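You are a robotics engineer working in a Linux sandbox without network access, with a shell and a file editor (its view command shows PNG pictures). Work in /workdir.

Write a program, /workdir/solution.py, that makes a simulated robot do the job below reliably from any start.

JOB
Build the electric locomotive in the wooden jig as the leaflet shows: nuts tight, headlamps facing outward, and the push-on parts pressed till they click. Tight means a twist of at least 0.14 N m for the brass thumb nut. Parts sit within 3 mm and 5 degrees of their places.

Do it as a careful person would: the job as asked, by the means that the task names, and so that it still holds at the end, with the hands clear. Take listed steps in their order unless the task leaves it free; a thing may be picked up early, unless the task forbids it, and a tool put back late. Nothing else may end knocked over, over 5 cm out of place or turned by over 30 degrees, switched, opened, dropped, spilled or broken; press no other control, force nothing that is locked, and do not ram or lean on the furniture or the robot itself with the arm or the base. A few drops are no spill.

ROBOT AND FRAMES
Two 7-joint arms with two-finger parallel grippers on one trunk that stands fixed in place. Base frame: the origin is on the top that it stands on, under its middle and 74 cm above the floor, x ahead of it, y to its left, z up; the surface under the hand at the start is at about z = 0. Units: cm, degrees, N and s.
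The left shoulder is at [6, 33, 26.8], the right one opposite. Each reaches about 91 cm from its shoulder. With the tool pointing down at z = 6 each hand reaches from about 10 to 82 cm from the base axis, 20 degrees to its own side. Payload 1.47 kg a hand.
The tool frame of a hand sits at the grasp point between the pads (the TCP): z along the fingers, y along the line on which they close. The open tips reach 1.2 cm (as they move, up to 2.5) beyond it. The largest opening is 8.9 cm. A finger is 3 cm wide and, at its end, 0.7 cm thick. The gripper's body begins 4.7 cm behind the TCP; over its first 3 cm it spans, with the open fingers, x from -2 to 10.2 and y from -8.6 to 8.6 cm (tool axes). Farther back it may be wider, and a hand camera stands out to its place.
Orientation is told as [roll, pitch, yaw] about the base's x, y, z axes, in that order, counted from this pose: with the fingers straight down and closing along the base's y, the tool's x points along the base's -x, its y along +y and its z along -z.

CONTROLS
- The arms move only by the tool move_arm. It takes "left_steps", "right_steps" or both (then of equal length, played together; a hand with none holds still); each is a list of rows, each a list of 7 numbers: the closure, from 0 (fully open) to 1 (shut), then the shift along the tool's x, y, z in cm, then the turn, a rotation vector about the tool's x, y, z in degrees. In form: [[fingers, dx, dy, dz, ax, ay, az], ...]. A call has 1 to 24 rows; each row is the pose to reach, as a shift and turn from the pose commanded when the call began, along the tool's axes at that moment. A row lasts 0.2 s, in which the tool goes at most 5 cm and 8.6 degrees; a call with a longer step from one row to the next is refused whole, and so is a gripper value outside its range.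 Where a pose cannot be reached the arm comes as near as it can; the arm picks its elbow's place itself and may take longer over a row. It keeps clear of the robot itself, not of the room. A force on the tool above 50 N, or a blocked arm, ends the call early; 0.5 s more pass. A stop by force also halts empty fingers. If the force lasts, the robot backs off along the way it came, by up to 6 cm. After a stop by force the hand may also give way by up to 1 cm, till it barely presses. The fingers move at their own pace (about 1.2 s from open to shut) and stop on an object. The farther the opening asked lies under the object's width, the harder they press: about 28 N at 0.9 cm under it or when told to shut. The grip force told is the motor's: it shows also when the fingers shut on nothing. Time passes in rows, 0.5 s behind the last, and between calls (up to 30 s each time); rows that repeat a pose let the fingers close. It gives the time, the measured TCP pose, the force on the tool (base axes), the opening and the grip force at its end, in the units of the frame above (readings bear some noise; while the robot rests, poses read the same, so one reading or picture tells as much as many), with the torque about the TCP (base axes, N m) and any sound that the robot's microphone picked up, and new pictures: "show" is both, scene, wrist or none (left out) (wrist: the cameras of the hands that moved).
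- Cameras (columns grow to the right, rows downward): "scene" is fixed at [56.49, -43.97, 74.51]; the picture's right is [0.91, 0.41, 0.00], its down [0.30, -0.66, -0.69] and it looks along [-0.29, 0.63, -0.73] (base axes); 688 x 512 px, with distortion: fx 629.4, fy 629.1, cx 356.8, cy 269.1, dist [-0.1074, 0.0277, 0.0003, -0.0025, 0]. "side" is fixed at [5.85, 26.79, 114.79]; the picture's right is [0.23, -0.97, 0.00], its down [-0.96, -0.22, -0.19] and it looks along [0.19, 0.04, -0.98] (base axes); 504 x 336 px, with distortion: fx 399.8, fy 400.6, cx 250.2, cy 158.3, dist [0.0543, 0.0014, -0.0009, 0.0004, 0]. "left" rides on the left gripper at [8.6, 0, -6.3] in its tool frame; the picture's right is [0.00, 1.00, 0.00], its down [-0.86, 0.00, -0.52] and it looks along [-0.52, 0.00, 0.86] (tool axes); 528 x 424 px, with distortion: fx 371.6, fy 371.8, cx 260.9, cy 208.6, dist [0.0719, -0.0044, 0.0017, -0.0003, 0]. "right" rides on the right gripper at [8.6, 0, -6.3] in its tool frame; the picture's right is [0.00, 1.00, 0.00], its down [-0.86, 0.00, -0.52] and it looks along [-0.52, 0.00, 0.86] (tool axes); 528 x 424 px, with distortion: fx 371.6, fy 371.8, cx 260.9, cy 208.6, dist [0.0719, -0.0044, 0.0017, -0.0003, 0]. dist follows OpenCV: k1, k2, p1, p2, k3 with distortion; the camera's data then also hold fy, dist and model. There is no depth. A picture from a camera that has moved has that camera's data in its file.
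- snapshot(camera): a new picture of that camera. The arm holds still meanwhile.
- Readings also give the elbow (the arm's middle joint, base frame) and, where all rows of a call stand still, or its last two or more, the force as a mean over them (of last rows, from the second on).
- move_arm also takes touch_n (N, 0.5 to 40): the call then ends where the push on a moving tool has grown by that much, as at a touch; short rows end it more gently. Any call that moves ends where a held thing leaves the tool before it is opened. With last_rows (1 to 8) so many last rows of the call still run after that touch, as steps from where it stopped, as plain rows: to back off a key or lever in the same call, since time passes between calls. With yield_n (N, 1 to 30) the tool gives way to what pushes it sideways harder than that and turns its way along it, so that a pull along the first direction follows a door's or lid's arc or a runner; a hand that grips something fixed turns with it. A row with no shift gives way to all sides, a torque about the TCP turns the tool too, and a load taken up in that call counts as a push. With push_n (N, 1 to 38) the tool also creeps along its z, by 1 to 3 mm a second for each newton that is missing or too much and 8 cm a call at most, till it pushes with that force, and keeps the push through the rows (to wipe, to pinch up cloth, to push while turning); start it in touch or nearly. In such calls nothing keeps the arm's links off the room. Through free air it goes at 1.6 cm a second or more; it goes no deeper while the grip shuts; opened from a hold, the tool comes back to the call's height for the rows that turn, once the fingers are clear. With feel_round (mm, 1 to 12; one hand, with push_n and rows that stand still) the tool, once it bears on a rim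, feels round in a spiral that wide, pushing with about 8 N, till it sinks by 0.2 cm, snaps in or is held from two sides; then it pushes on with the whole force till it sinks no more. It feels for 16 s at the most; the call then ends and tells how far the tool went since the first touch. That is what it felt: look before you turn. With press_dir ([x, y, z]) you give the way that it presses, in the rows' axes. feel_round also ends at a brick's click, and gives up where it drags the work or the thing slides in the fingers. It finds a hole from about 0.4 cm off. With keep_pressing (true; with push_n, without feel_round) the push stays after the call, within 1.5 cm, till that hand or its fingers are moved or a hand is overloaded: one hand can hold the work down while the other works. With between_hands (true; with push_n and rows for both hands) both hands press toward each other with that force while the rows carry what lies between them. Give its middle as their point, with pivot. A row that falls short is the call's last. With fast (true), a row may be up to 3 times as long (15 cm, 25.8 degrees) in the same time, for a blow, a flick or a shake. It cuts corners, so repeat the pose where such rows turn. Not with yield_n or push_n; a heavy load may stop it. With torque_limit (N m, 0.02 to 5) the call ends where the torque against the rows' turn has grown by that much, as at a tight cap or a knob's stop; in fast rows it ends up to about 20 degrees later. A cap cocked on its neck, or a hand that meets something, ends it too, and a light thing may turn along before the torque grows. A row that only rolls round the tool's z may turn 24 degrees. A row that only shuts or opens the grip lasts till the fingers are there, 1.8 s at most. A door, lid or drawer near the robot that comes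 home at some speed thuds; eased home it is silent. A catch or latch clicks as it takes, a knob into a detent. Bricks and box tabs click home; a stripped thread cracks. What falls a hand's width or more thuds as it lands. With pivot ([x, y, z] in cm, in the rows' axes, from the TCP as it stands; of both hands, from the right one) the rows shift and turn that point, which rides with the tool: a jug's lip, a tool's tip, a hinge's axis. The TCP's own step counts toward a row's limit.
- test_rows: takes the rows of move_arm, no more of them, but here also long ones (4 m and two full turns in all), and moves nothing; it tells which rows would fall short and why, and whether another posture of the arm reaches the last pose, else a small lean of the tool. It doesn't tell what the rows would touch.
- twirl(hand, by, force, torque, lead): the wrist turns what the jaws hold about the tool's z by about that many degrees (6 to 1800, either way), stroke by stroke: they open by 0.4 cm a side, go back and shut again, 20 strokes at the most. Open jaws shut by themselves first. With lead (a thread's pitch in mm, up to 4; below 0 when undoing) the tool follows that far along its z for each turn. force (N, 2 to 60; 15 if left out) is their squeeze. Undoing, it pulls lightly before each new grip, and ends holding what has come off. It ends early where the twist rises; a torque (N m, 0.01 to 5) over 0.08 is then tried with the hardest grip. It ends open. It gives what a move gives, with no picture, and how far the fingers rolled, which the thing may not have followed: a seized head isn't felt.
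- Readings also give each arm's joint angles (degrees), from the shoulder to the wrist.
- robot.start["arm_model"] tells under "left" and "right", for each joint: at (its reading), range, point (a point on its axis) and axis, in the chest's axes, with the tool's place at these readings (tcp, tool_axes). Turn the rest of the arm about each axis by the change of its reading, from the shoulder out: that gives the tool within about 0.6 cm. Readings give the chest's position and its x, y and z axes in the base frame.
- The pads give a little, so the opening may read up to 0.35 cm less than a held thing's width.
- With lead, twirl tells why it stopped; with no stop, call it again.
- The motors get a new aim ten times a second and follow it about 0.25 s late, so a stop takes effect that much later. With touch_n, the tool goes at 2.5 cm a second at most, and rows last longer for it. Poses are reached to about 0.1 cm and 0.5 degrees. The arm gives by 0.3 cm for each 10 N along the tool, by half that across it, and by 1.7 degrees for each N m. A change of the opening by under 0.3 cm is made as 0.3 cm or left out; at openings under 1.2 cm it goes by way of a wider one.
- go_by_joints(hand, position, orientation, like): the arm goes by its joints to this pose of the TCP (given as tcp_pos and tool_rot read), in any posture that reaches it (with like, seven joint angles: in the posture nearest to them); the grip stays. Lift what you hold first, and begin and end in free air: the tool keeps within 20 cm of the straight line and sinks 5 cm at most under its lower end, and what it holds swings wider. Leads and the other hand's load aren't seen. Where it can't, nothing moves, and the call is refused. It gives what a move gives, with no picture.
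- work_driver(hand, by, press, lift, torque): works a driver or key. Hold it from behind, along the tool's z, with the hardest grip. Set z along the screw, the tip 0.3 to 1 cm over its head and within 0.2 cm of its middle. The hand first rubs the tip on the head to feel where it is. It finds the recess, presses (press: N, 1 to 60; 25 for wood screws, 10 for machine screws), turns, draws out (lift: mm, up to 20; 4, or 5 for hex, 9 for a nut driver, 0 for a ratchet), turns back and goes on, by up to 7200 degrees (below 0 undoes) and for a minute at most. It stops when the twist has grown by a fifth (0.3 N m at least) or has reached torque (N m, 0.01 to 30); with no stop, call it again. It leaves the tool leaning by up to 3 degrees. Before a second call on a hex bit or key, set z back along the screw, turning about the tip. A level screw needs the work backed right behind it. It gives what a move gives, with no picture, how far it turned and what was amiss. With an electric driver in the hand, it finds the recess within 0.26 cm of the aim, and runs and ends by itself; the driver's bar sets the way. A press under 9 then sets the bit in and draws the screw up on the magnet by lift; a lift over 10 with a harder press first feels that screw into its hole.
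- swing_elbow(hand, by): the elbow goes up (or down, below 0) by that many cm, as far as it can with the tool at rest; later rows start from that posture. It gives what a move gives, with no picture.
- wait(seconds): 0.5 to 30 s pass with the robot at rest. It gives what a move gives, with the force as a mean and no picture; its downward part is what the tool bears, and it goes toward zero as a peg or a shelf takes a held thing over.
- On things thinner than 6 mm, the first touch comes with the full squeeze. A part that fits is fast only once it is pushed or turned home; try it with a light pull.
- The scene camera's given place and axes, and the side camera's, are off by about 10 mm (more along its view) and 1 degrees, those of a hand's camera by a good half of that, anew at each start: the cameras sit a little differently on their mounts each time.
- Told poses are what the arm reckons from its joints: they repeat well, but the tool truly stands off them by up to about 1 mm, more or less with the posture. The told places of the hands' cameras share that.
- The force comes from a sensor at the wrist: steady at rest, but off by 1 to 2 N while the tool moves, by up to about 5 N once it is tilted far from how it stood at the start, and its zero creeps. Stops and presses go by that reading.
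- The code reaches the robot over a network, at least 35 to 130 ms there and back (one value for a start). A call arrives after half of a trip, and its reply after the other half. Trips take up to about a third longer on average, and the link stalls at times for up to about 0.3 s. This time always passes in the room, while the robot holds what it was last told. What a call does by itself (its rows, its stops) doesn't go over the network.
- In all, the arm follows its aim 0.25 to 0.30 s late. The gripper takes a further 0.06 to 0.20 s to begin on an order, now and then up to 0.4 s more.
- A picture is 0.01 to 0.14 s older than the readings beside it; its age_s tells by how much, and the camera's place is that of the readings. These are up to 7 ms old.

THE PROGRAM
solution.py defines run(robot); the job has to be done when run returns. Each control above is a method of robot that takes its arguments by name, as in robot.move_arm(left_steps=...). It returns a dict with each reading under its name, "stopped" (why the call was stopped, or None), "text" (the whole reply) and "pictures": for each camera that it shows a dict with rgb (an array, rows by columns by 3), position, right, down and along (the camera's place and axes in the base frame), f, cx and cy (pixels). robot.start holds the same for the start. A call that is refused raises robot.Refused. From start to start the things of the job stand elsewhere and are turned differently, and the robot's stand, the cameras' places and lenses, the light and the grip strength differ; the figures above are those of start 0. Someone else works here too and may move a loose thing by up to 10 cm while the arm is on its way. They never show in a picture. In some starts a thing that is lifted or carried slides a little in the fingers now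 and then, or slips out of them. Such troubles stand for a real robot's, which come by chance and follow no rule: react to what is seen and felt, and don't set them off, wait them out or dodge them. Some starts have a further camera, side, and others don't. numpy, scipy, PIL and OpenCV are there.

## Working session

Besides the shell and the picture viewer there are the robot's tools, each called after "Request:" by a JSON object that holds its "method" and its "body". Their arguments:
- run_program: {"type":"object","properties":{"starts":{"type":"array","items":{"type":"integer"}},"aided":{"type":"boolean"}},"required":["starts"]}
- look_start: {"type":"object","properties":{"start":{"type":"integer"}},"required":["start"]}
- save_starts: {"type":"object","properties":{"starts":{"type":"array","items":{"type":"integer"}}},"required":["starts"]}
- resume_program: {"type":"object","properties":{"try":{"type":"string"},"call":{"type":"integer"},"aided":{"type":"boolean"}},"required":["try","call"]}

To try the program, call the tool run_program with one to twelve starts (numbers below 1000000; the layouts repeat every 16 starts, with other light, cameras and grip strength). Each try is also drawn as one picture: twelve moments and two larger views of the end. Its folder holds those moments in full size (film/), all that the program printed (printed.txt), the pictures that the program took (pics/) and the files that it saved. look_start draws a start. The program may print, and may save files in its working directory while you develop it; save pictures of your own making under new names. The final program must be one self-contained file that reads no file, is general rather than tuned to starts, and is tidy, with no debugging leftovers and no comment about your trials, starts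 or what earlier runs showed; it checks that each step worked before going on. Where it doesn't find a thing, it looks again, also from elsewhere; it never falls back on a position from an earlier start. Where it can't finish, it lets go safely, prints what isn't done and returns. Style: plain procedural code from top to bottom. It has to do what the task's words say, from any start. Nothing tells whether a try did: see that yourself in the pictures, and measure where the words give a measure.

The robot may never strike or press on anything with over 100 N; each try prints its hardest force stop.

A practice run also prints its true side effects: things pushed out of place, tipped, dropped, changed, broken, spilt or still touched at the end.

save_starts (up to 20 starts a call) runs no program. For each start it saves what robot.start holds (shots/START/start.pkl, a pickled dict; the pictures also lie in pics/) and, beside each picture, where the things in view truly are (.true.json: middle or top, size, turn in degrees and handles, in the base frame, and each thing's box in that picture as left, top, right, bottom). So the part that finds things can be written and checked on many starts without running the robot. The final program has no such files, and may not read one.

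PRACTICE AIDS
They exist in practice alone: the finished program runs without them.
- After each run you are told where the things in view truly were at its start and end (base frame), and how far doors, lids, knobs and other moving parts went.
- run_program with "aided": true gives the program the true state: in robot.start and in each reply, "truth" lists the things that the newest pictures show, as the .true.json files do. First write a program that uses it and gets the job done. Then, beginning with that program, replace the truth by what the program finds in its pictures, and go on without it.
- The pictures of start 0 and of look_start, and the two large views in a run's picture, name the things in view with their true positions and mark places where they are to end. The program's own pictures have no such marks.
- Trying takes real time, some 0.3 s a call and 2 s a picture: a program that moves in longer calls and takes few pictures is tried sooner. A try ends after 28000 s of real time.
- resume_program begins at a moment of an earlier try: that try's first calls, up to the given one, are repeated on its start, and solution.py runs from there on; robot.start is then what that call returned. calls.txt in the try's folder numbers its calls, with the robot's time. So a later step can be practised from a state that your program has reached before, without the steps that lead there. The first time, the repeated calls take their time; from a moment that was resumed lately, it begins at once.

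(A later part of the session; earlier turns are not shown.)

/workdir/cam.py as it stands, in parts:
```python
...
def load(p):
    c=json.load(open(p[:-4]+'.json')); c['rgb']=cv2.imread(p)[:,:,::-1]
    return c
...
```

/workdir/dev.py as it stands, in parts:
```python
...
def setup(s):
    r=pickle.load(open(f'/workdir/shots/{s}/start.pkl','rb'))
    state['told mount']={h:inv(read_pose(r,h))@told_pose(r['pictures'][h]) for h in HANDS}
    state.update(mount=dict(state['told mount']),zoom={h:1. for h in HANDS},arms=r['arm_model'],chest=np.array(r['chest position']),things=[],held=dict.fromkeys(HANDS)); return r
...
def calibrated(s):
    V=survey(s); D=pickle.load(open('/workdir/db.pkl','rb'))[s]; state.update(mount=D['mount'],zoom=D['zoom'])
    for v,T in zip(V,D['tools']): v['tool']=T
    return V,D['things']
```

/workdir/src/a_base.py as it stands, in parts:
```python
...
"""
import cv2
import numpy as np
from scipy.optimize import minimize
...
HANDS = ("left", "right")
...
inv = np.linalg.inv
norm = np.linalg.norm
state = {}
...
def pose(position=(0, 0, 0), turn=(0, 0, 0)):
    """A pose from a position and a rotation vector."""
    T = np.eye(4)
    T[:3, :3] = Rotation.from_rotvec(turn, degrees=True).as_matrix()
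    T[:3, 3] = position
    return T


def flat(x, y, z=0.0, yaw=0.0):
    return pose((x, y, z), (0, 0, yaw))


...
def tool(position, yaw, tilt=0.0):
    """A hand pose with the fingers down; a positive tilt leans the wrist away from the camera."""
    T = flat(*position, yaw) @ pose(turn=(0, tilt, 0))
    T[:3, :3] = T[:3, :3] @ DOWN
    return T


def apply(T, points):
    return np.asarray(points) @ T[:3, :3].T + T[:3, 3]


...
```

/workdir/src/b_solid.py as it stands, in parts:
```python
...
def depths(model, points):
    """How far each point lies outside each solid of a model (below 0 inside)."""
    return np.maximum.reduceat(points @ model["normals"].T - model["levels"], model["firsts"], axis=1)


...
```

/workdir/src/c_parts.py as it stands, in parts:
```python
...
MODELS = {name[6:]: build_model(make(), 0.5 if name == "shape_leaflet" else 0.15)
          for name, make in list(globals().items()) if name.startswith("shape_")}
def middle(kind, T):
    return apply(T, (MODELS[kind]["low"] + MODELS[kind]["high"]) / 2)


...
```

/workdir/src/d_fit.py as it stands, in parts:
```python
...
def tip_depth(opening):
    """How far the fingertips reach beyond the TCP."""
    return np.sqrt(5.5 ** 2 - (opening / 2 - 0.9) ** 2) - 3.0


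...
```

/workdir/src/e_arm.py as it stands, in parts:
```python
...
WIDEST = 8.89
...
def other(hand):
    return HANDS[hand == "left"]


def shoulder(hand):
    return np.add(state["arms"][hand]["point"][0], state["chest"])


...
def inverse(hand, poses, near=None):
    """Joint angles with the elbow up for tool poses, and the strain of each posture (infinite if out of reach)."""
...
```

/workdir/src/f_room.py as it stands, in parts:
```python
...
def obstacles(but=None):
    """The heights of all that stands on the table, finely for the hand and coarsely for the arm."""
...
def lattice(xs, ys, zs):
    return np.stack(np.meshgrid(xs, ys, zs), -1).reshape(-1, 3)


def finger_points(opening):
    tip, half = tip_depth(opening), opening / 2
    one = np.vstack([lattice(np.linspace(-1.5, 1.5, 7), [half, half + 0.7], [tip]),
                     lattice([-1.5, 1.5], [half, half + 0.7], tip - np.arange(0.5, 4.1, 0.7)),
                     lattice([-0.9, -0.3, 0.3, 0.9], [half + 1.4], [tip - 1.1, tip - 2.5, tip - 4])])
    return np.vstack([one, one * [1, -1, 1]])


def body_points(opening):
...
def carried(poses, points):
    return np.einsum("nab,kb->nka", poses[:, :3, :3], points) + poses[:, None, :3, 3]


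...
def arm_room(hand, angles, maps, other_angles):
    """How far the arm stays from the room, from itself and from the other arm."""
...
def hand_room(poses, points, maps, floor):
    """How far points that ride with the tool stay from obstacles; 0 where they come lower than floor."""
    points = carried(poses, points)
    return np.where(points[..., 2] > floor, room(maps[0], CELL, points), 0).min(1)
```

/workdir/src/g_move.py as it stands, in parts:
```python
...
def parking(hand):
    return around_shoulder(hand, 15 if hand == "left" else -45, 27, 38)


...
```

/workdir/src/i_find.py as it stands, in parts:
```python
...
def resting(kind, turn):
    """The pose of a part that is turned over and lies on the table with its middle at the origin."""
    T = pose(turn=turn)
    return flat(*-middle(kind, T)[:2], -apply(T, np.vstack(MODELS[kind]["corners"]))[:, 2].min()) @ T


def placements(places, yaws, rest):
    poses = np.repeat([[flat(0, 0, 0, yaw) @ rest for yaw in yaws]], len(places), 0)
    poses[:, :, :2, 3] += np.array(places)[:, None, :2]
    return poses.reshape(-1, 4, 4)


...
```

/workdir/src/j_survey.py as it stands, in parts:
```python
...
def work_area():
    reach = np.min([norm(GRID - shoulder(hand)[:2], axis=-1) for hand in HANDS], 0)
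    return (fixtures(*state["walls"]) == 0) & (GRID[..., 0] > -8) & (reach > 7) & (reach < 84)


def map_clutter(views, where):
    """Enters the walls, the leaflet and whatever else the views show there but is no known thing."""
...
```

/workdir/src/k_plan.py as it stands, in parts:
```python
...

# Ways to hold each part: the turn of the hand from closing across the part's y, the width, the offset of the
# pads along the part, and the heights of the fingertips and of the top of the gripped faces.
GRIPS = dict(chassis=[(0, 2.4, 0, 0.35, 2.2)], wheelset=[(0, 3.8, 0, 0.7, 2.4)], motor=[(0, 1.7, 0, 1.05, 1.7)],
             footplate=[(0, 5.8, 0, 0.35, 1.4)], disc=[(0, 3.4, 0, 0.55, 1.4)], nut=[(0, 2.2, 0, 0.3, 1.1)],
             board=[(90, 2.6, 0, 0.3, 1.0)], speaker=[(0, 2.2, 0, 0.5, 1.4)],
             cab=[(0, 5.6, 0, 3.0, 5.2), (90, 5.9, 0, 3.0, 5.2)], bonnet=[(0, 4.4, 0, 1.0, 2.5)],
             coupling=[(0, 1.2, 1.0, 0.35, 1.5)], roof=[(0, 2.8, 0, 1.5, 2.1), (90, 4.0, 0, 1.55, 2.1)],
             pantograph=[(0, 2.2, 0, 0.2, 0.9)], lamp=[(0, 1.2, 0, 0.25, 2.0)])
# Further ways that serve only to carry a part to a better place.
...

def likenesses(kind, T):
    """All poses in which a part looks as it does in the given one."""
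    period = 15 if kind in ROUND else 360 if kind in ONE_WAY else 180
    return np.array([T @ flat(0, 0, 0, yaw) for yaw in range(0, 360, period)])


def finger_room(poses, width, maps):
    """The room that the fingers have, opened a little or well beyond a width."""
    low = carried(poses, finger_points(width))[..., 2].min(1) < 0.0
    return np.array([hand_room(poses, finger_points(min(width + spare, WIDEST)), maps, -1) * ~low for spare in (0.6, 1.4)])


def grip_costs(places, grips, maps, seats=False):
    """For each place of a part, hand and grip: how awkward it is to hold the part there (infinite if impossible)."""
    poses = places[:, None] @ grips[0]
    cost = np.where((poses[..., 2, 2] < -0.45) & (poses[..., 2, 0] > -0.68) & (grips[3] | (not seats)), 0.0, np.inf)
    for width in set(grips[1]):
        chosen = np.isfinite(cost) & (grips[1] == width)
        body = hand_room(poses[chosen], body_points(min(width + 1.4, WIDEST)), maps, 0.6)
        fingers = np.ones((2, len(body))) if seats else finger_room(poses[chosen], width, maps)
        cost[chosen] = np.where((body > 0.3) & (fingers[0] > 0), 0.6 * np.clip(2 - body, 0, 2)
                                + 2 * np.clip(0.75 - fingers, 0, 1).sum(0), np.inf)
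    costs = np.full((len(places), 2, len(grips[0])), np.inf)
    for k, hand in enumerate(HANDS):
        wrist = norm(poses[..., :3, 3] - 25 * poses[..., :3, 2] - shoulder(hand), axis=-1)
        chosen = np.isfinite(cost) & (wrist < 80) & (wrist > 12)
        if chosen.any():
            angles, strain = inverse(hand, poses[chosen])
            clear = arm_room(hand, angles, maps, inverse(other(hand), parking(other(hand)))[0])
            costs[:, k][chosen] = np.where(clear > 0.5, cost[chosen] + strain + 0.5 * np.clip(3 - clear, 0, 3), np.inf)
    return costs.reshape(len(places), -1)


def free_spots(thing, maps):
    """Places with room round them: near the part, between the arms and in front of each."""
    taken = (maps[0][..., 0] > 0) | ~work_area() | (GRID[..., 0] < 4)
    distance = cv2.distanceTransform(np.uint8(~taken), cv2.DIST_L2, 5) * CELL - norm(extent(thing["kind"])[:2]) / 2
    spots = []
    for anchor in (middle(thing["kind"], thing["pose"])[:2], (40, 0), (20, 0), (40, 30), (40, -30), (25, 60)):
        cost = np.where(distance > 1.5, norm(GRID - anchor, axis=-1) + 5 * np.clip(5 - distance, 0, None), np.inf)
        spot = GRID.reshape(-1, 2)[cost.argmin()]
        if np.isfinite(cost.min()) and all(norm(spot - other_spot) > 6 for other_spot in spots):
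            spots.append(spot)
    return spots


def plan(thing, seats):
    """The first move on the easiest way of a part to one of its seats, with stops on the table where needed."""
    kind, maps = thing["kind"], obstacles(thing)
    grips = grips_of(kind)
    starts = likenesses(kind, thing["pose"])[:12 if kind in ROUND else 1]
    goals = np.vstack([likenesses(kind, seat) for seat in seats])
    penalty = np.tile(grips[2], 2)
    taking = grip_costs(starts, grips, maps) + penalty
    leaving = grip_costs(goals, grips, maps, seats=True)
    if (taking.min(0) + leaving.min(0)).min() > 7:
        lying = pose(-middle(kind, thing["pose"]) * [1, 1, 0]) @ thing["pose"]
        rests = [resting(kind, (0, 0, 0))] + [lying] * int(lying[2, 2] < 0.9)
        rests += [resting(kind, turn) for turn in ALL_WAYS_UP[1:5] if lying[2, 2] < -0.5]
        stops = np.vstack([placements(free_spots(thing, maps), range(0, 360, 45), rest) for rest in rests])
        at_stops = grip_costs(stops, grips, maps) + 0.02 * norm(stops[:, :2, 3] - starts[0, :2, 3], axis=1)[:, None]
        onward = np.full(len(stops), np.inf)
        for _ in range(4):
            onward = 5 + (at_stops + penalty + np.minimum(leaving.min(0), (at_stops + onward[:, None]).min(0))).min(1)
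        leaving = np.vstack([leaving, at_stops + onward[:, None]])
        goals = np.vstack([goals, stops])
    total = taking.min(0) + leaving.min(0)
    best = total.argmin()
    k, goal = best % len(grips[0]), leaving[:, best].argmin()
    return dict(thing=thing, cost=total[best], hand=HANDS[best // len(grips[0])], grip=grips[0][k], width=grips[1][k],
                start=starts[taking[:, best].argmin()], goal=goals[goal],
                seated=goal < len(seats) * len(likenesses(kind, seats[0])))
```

View /workdir/v/a.png

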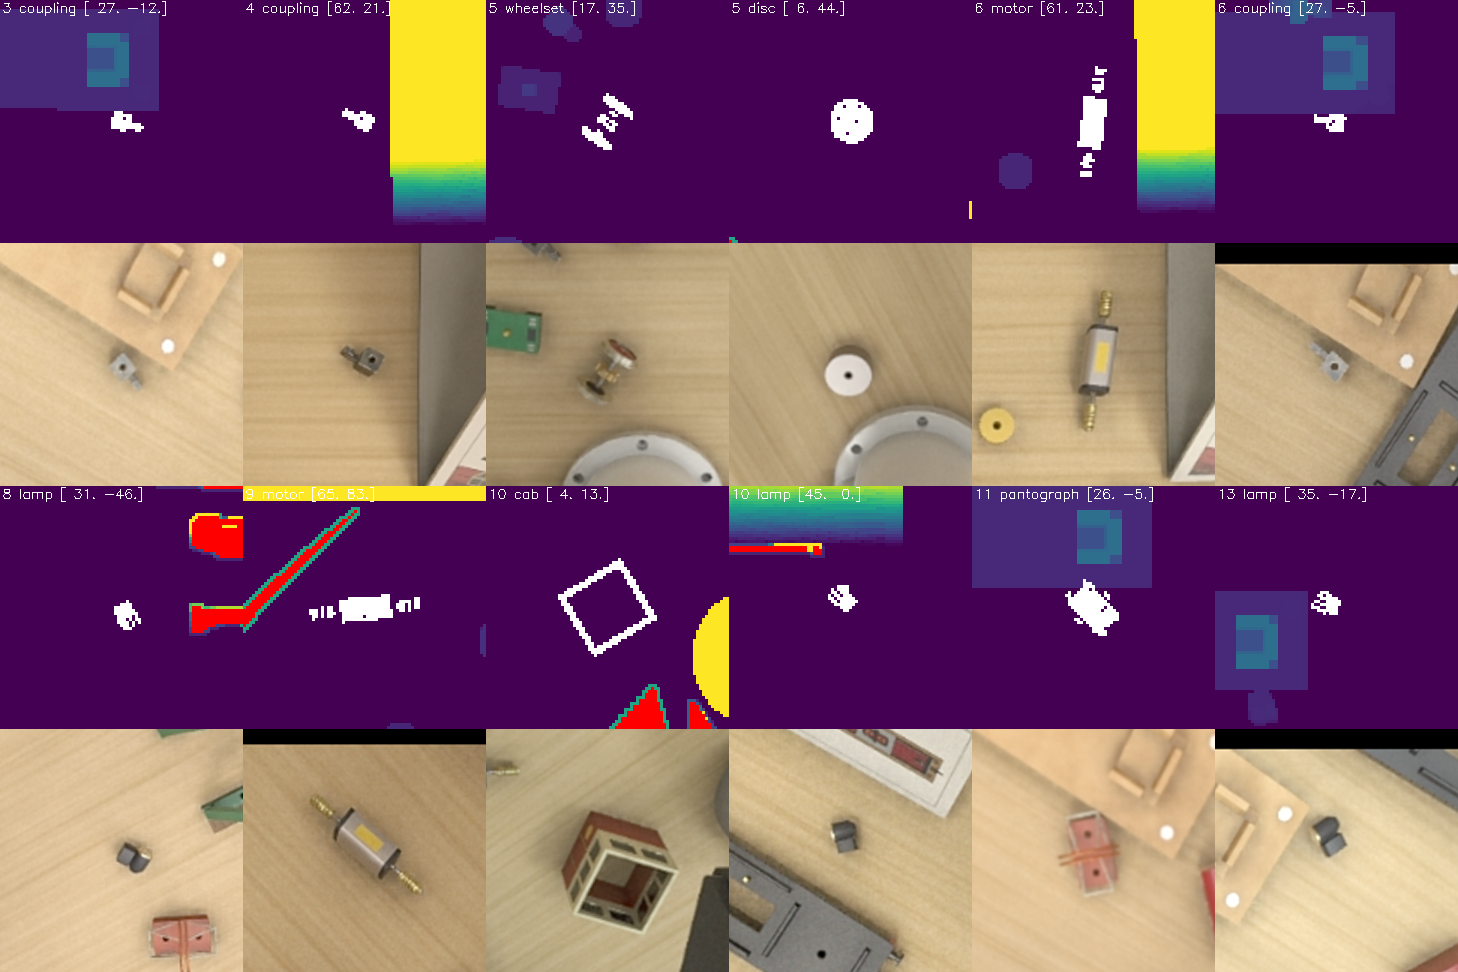

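```bash
cd /workdir && python - <<'E'
s=open('src/k_plan.py').read()
a=s.index('# Ways to hold'); b=s.index('def likenesses')
s=s[:a]+'''# The pairs of faces by which each part can be held: the axis across them, the two ends of the part along that
# axis, and the span of the faces sideways and upward.
FACES = dict(
    chassis=[("y", -1.2, 1.2, -2.5, 2.5, 0, 1.6)],
    wheelset=[("y", -1.9, 1.9, -0.9, 0.9, 0.55, 2.35), ("x", -1.45, 1.45, 1.5, 1.5, 1.3, 1.6),
              ("x", -1.45, 1.45, -1.5, -1.5, 1.3, 1.6)],
    motor=[("y", -0.85, 0.85, -1.7, 1.7, 0.3, 1.7), ("z", 0, 2.0, -1.7, 1.7, -0.6, 0.6)],
    footplate=[("y", -2.9, 2.9, -3, 3, 0.5, 1.4)],
    disc=[("y", -1.7, 1.7, 0, 0, 0, 1.4)],
    nut=[("y", -1.1, 1.1, 0, 0, 0, 1.1)],
    board=[("x", -1.3, 1.3, -2, 2, 0, 1.0), ("y", -2.05, 2.05, -1.3, 1.3, 0, 1.0)],
    speaker=[("y", -1.1, 1.1, 0, 0, 0.9, 1.4)],
    cab=[("y", -2.8, 2.8, -2.5, 2.5, 2, 5.2), ("x", -2.95, 2.95, -2.5, 2.5, 2, 5.2)],
    bonnet=[("y", -2.2, 2.2, -2.5, 2.5, 0.5, 2.45), ("x", -3.1, 3.1, -2, 2, 0.5, 3.0)],
    coupling=[("y", -0.6, 0.6, -0.6, 0.6, 0, 1.5), ("x", -0.6, 1.8, 0, 0, 0, 1.0)],
    roof=[("y", -1.4, 1.4, -2, 2, 1.45, 2.1), ("x", -2.0, 2.0, -1.2, 1.2, 1.45, 2.1), ("x", -3.3, 3.3, -2, 2, 0.7, 1.25)],
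    pantograph=[("y", -1.1, 1.1, -1.8, 1.8, 0, 0.9), ("x", -1.8, 1.8, -1.1, 1.1, 0, 1.0)],
    lamp=[("y", -0.6, 0.6, -0.5, 0.5, 0, 1.5), ("x", -0.8, 0.72, -0.25, 0.25, 1.15, 1.65), ("z", 0, 2.0, -0.5, 0.5, 0, 0)])
# The grips that leave room in the seat: the number of the pair of faces, the offset and the height of the fingertips.
FITTING = dict(chassis=[(0, 0, 0.35)], wheelset=[(0, 0, 0.7)], motor=[(0, 0, 1.05)], footplate=[(0, 0, 0.35)],
               disc=[(0, 0, 0.55)], nut=[(0, 0, 0.3)], board=[(0, 0, 0.3)], speaker=[(0, 0, 0.5)],
               cab=[(0, 0, 3.0), (1, 0, 3.0)], bonnet=[(0, 0, 1.0)], coupling=[(0, 1.0, 0.35)],
               roof=[(0, 0, 1.5), (1, 0, 1.55)], pantograph=[(0, 0, 0.2)], lamp=[(0, 0, 0.25)])
GRIP = np.dtype([("tool", float, (4, 4)), ("width", float), ("penalty", float), ("group", int), ("use", "U7")])
LEANS = (0, 10, 20, 30, 40, 50, 60, 75, 90, 105, 120, 130, 140, 150, 165, 180)
ALL_WAYS_UP = UPRIGHT + ON_A_SIDE + [(0, 90, 0), (0, -90, 0), (180, 0, 0)]
HOVER = 6.0


def tip_places(faces, corners, lean):
    """Places of the fingertips on a pair of faces, with penalties. The first suits turning the part over."""
    back = np.array([np.sin(np.radians(lean)), np.cos(np.radians(lean))])
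    aside = back[::-1] * [1, -1]
    low, high = np.array(faces[3::2]), np.array(faces[4::2])
    centre, margin = (low + high) / 2, 1.4 * np.abs(aside) + 0.1
    first = np.clip(centre - 0.7 * back, np.where(back > 0.01, corners.min(0) + margin, -np.inf),
                    np.where(back < -0.01, corners.max(0) - margin, np.inf))
    tips = np.vstack([first, centre + lattice(np.arange(-2.4, 2.5, 0.3), np.arange(-1.2, 1.5, 0.3), [0])[:, :2] @ [aside, back]])
    points = low + (high - low) * lattice(*[np.linspace(0.05, 0.95, 8)] * 2, [0])[:, :2] - tips[:, None]
    covered = (np.abs(points @ aside) < 1.3) & (points @ back > 0)
    whole = np.prod(np.maximum(high - low, 0.6))
    area = covered.mean(1) * whole
    off_centre = norm((points * covered[..., None]).sum(1) / (covered.sum(1)[:, None] + 1e-9) + tips - centre, axis=1)
    penalty = 3 * np.clip(1 - area / min(whole, 0.8), 0, 1) + off_centre + 0.4 * np.abs((tips - centre) @ aside)
    return [(tip, cost, k == 0) for k, (tip, cost) in enumerate(zip(tips, penalty)) if area[k] > min(0.3, 0.4 * whole)]


@cache
def grips_of(kind):
    """Poses of the tool in a part's axes, in groups of like direction."""
    model, found, group = MODELS[kind], [], 0
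    for number, faces in enumerate(FACES[kind]):
        axis, near, far = faces[:3]
        width, reach = far - near, pose((0, 0, -tip_depth(far - near)))
        plane = pose((near + far) / 2 * (np.array(list("xyz")) == axis), dict(x=(0, 0, 90), y=(0, 0, 0), z=(90, 0, 0))[axis])
        corners = apply(inv(plane), np.vstack(model["corners"]))[:, ::2]
        for lean in LEANS + tuple(-lean for lean in LEANS[1:-1]):
            places = [(tip, 1 + cost, "turning" if first else "") for tip, cost, first in tip_places(faces, corners, lean)]
            places += [(tip, 0, "fitting") for k, *tip in FITTING[kind] if k == number and lean == 0]
            for flip in (0, 180):
                turned = pose(turn=(0, lean, 0)) @ tool((0, 0, 0), flip) @ reach
                tools = np.array([plane @ flat(x, 0, z) @ turned for (x, z), _, _ in places])
                clear = depths(model, carried(tools, body_points(width)[::3]).reshape(-1, 3)).reshape(len(tools), -1).min(1) > 0.5
                found += [(T, width, cost, group, use) for T, (_, cost, use), ok in zip(tools, places, clear) if ok]
                group += 1
    return np.array(found, GRIP)


'''+s[b:]
a=s.index('def finger_room'); b=s.index('def free_spots')
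s=s[:a]+'''def finger_room(poses, width, maps):
    """The room that the fingers have, opened a little or well beyond a width."""
    return np.array([hand_room(poses, finger_points(min(width + spare, WIDEST)), maps, -1) for spare in (0.6, 1.4)])


def hand_costs(places, grips, maps, seats=False):
    """For each place of a part and each grip: how cramped the hand is (infinite where it has no room)."""
    poses = places[:, None] @ grips["tool"]
    lowest = poses[..., 2, 3] + poses[..., 2, 2] * tip_depth(grips["width"]) - 1.4 * np.abs(poses[..., 2, 0])
    possible = (poses[..., 2, 2] < -0.45) & (poses[..., 2, 0] > -0.68) & (np.abs(poses[..., 2, 1]) < 0.2) & (lowest > 0.06)
    cost = np.where(possible & ((grips["use"] == "fitting") | (not seats)), 0.0, np.inf)
    for width in set(grips["width"]):
        chosen = np.isfinite(cost) & (grips["width"] == width)
        body = hand_room(poses[chosen], body_points(min(width + 1.0, WIDEST)), maps, 0.5)
        fingers = np.ones((2, len(body))) if seats else finger_room(poses[chosen], width, maps)
        cramped = 0.6 * np.clip(2 - body, 0, 2) + 2 * np.clip(0.75 - fingers, 0, 1).sum(0) + np.abs(poses[chosen, 2, 0])
        cost[chosen] = np.where((body > 0.3) & (fingers[0] > 0), cramped, np.inf)
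    return cost


def grip_costs(places, grips, maps, seats=False):
    """For each place of a part, hand and grip: how awkward it is to hold the part there."""
    poses, cost = places[:, None] @ grips["tool"], hand_costs(places, grips, maps, seats)
    costs = np.full((len(places), 2, len(grips)), np.inf)
    for k, hand in enumerate(HANDS):
        wrist = norm(poses[..., :3, 3] - 25 * poses[..., :3, 2] - shoulder(hand), axis=-1)
        chosen = np.isfinite(cost) & (wrist < 80)
        if chosen.any():
            angles, strain = inverse(hand, poses[chosen])
            clear = arm_room(hand, angles, maps, inverse(other(hand), parking(other(hand)))[0])
            costs[:, k][chosen] = np.where(clear > 0, cost[chosen] + strain + 0.5 * np.clip(3 - clear, 0, 3), np.inf)
    return costs.reshape(len(places), -1)


def worth_trying(grips, starts, maps):
    """The grips for fitting and turning, and of each other group those that suit the part's present place best."""
    cost = hand_costs(starts, grips, maps) + grips["penalty"]
    keep = grips["use"] != ""
    for group in set(grips["group"][np.isfinite(cost).any(0)]):
        keep[np.where(grips["group"] == group, cost, np.inf).argmin(1)] = True
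    return grips[keep]


'''+s[b:]
s=s[:s.index('def plan(')]+'''def plan(thing, seats):
    """The first move on the easiest way of a part to one of its seats, with stops on the table where needed."""
    kind, maps = thing["kind"], obstacles(thing)
    starts = likenesses(kind, thing["pose"])[:12 if kind in ROUND else 1]
    goals = np.vstack([likenesses(kind, seat) for seat in seats])
    seated = len(goals)
    grips = grips_of(kind)[grips_of(kind)["use"] == "fitting"]
    taking, leaving = grip_costs(starts, grips, maps), grip_costs(goals, grips, maps, seats=True)
    if (taking.min(0) + leaving.min(0)).min() > 7:
        grips = worth_trying(grips_of(kind), starts, maps)
        penalty = np.tile(grips["penalty"], 2)
        taking, leaving = grip_costs(starts, grips, maps) + penalty, grip_costs(goals, grips, maps, seats=True)
        lying = pose(-middle(kind, thing["pose"]) * [1, 1, 0]) @ thing["pose"]
        rests = [resting(kind, (0, 0, 0))] + [lying] * int(lying[2, 2] < 0.9)
        rests += [resting(kind, turn) for turn in ALL_WAYS_UP[1:5] if lying[2, 2] < -0.5]
        stops = np.vstack([placements(free_spots(thing, maps), range(0, 360, 45), rest) for rest in rests])
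        useful = np.isfinite(taking).reshape(-1, len(grips)).any(0) | (grips["use"] == "fitting")
        useful |= (grips["use"] == "turning") & (len(rests) > 1)
        at_stops = np.full((len(stops), 2 * len(grips)), np.inf)
        at_stops[:, np.tile(useful, 2)] = grip_costs(stops, grips[useful], maps)
        at_stops += 0.02 * norm(stops[:, :2, 3] - starts[0, :2, 3], axis=1)[:, None]
        onward = np.full(len(stops), np.inf)
        for _ in range(4):
            onward = 5 + (at_stops + penalty + np.minimum(leaving.min(0), (at_stops + onward[:, None]).min(0))).min(1)
        leaving, goals = np.vstack([leaving, at_stops + onward[:, None]]), np.vstack([goals, stops])
    total = taking.min(0) + leaving.min(0)
    best = total.argmin()
    grip, goal = grips[best % len(grips)], leaving[:, best].argmin()
    return dict(cost=total[best], hand=HANDS[best // len(grips)], grip=grip["tool"], width=grip["width"],
                start=starts[taking[:, best].argmin()], goal=goals[goal], seated=goal < seated)
'''
open('src/k_plan.py','w').write(s)
s=open('src/a_base.py').read().replace('import cv2\n','from functools import cache\n\nimport cv2\n'); open('src/a_base.py','w').write(s)
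s=open('src/g_move.py').read().replace('else -45, 27, 38)','else -45, 27, 50)'); open('src/g_move.py','w').write(s)
E
cat > t.py <<'E'
exec(open('dev.py').read())
ORDER=list(KIT); setup(0)
for h in HANDS: print(inverse(h,parking(h)))
for k in KIT: t=time.time(); print(k,len(grips_of(k)),round(time.time()-t,1),end='; ')
print()
for s,kind in ((2,'coupling'),(3,'coupling'),(4,'coupling'),(5,'wheelset'),(5,'disc'),(6,'motor'),(6,'coupling'),(7,'coupling'),(8,'lamp'),(9,'wheelset'),(9,'motor'),(9,'coupling'),(10,'cab'),(10,'lamp'),(11,'footplate'),(11,'pantograph'),(13,'lamp')):
    V,th=calibrated(s); D=pickle.load(open('db.pkl','rb'))[s]; state.update(things=th,leaflet=D['leaflet'],walls=D['walls']); state['unknown']=np.float32(6)*work_area()
    map_clutter(V,work_area()); state['things']=[a for a in th if a['kind']=='jig' or ORDER.index(a['kind'])>=ORDER.index(kind)]
    for a in th:
        if a['kind']==kind:
            t=time.time(); maps=obstacles(a); st=likenesses(kind,a['pose'])[:12 if kind in ROUND else 1]; g=worth_trying(grips_of(kind),st,maps); c=grip_costs(st,g,maps)+np.tile(g['penalty'],2); hc=hand_costs(st,g,maps)
            i=c.min(0).argmin(); print(s,kind,a['pose'][:2,3].round(),'hand ok',np.isfinite(hc).sum(),'ok',np.isfinite(c).sum(),'best %.1f'%c.min(),HANDS[i//len(g)],g[i%len(g)]['width'].round(1),'pen %.1f'%g[i%len(g)]['penalty'],round(time.time()-t,1))
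E
python t.py
```

```text
(array([[-15.  , -29.08,  -0.  ,  97.68,  -0.  , 111.4 ,  -0.  ]]), array([0.]))
(array([[-45.01, -29.1 ,  -0.  ,  97.68,   0.  , 111.42,  -0.  ]]), array([0.]))
chassis 4808 1.0; wheelset 10298 1.6; motor 12742 1.0; footplate 4214 1.5; disc 2902 0.2; nut 2618 0.2; board 11250 1.1; speaker 2666 0.2; cab 19196 1.7; bonnet 17514 1.0; coupling 6430 0.4; roof 13616 0.9; pantograph 10298 1.1; lamp 8878 0.9; 
2 coupling [26. 39.] hand ok 25 ok 8 best 3.8 left 1.2 pen 1.8 0.3
2 coupling [28. 45.] hand ok 26 ok 24 best 3.7 left 1.2 pen 1.8 0.3
3 coupling [ 27. -12.] hand ok 6 ok 8 best 5.0 left 2.4 pen 2.4 0.2
3 coupling [25. 15.] hand ok 55 ok 82 best 0.0 right 1.2 pen 0.0 0.3
4 coupling [62. 21.] hand ok 6 ok 0 best inf left 1.2 pen 1.1 0.2
4 coupling [36. 35.] hand ok 56 ok 59 best 0.8 left 1.2 pen 0.0 0.3
5 wheelset [17. 35.] hand ok 108 ok 25 best 2.3 right 2.9 pen 1.0 0.6
5 wheelset [37. 16.] hand ok 104 ok 189 best 0.0 right 3.8 pen 0.0 0.6
5 disc [ 6. 44.] hand ok 356 ok 28 best 3.7 left 3.4 pen 2.2 0.4
5 disc [51. 45.] hand ok 456 ok 327 best 1.0 left 3.4 pen 0.0 0.5
6 motor [61. 23.] hand ok 2 ok 4 best 4.2 left 1.7 pen 2.6 0.2
6 coupling [28. 16.] hand ok 60 ok 85 best 0.5 right 1.2 pen 0.0 0.2
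6 coupling [27. -5.] hand ok 0 ok 0 best inf left 1.2 pen 1.1 0.1
7 coupling [48. 21.] hand ok 50 ok 68 best 0.0 right 1.2 pen 0.0 0.2
7 coupling [37. -9.] hand ok 0 ok 0 best inf left 1.2 pen 1.1 0.1
8 lamp [ 23. -27.] hand ok 47 ok 34 best 1.7 left 1.5 pen 1.1 0.2
8 lamp [ 31. -46.] hand ok 27 ok 19 best 2.4 right 2.0 pen 1.0 0.2
9 wheelset [25. 64.] hand ok 82 ok 76 best 1.1 left 2.9 pen 1.0 0.3
9 wheelset [17. 71.] hand ok 94 ok 82 best 0.3 left 3.8 pen 0.0 0.3
9 motor [65. 83.] hand ok 23 ok 0 best inf left 1.7 pen 1.0 0.2
9 coupling [24. 46.] hand ok 53 ok 21 best 2.4 left 1.2 pen 1.4 0.2
9 coupling [40. 75.] hand ok 56 ok 52 best 0.0 left 1.2 pen 0.0 0.1
10 cab [ 4. 13.] hand ok 52 ok 4 best 4.0 right 5.9 pen 1.6 0.6
10 lamp [19.  4.] hand ok 37 ok 49 best 1.3 right 1.5 pen 1.0 0.1
10 lamp [45.  0.] hand ok 13 ok 25 best 2.1 left 1.5 pen 1.4 0.1
11 footplate [ 18. -22.] hand ok 36 ok 12 best 3.1 left 5.8 pen 1.3 0.3
11 pantograph [26. -5.] hand ok 21 ok 30 best 3.7 left 2.2 pen 3.7 0.2
13 lamp [ 27. -11.] hand ok 19 ok 33 best 1.4 left 1.5 pen 1.4 0.1
13 lamp [ 35. -17.] hand ok 10 ok 18 best 4.3 left 1.5 pen 2.3 0.1
```

```bash
cd /workdir; ls; wc -l src/*.py; cat build.py
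```

```text
build.py
cam.py
db.pkl
dev.py
fit5.pkl
fit5b.pkl
fit5c.pkl
fitdim.py
lib0.py
o0
o1
paints.pkl
pics
r0.pkl
r1.pkl
r2.pkl
rect.py
runs
shots
solution.py
src
start0
t.py
t2.py
t_plan.py
t_rec.py
v
x_survey.py
   72 src/a_base.py
  135 src/b_solid.py
  140 src/c_parts.py
  210 src/d_fit.py
  114 src/e_arm.py
   98 src/f_room.py
  106 src/g_move.py
  110 src/h_map.py
  206 src/i_find.py
   69 src/j_survey.py
   65 src/k0.py
  164 src/k_plan.py
   26 src/z_log.py
 1515 total
import sys,glob
parts=sorted(glob.glob('/workdir/src/[a-y]_*.py'))
s=''.join(open(p).read() for p in parts)
if len(sys.argv)>1:
    s+='\n\n'+open('/workdir/src/z_log.py').read()
    for a in sys.argv[1:]:
        if a!='log': s+='\n\n'+open(a).read()
open('/workdir/solution.py','w').write(s); print(len(s.splitlines()),'lines')
```

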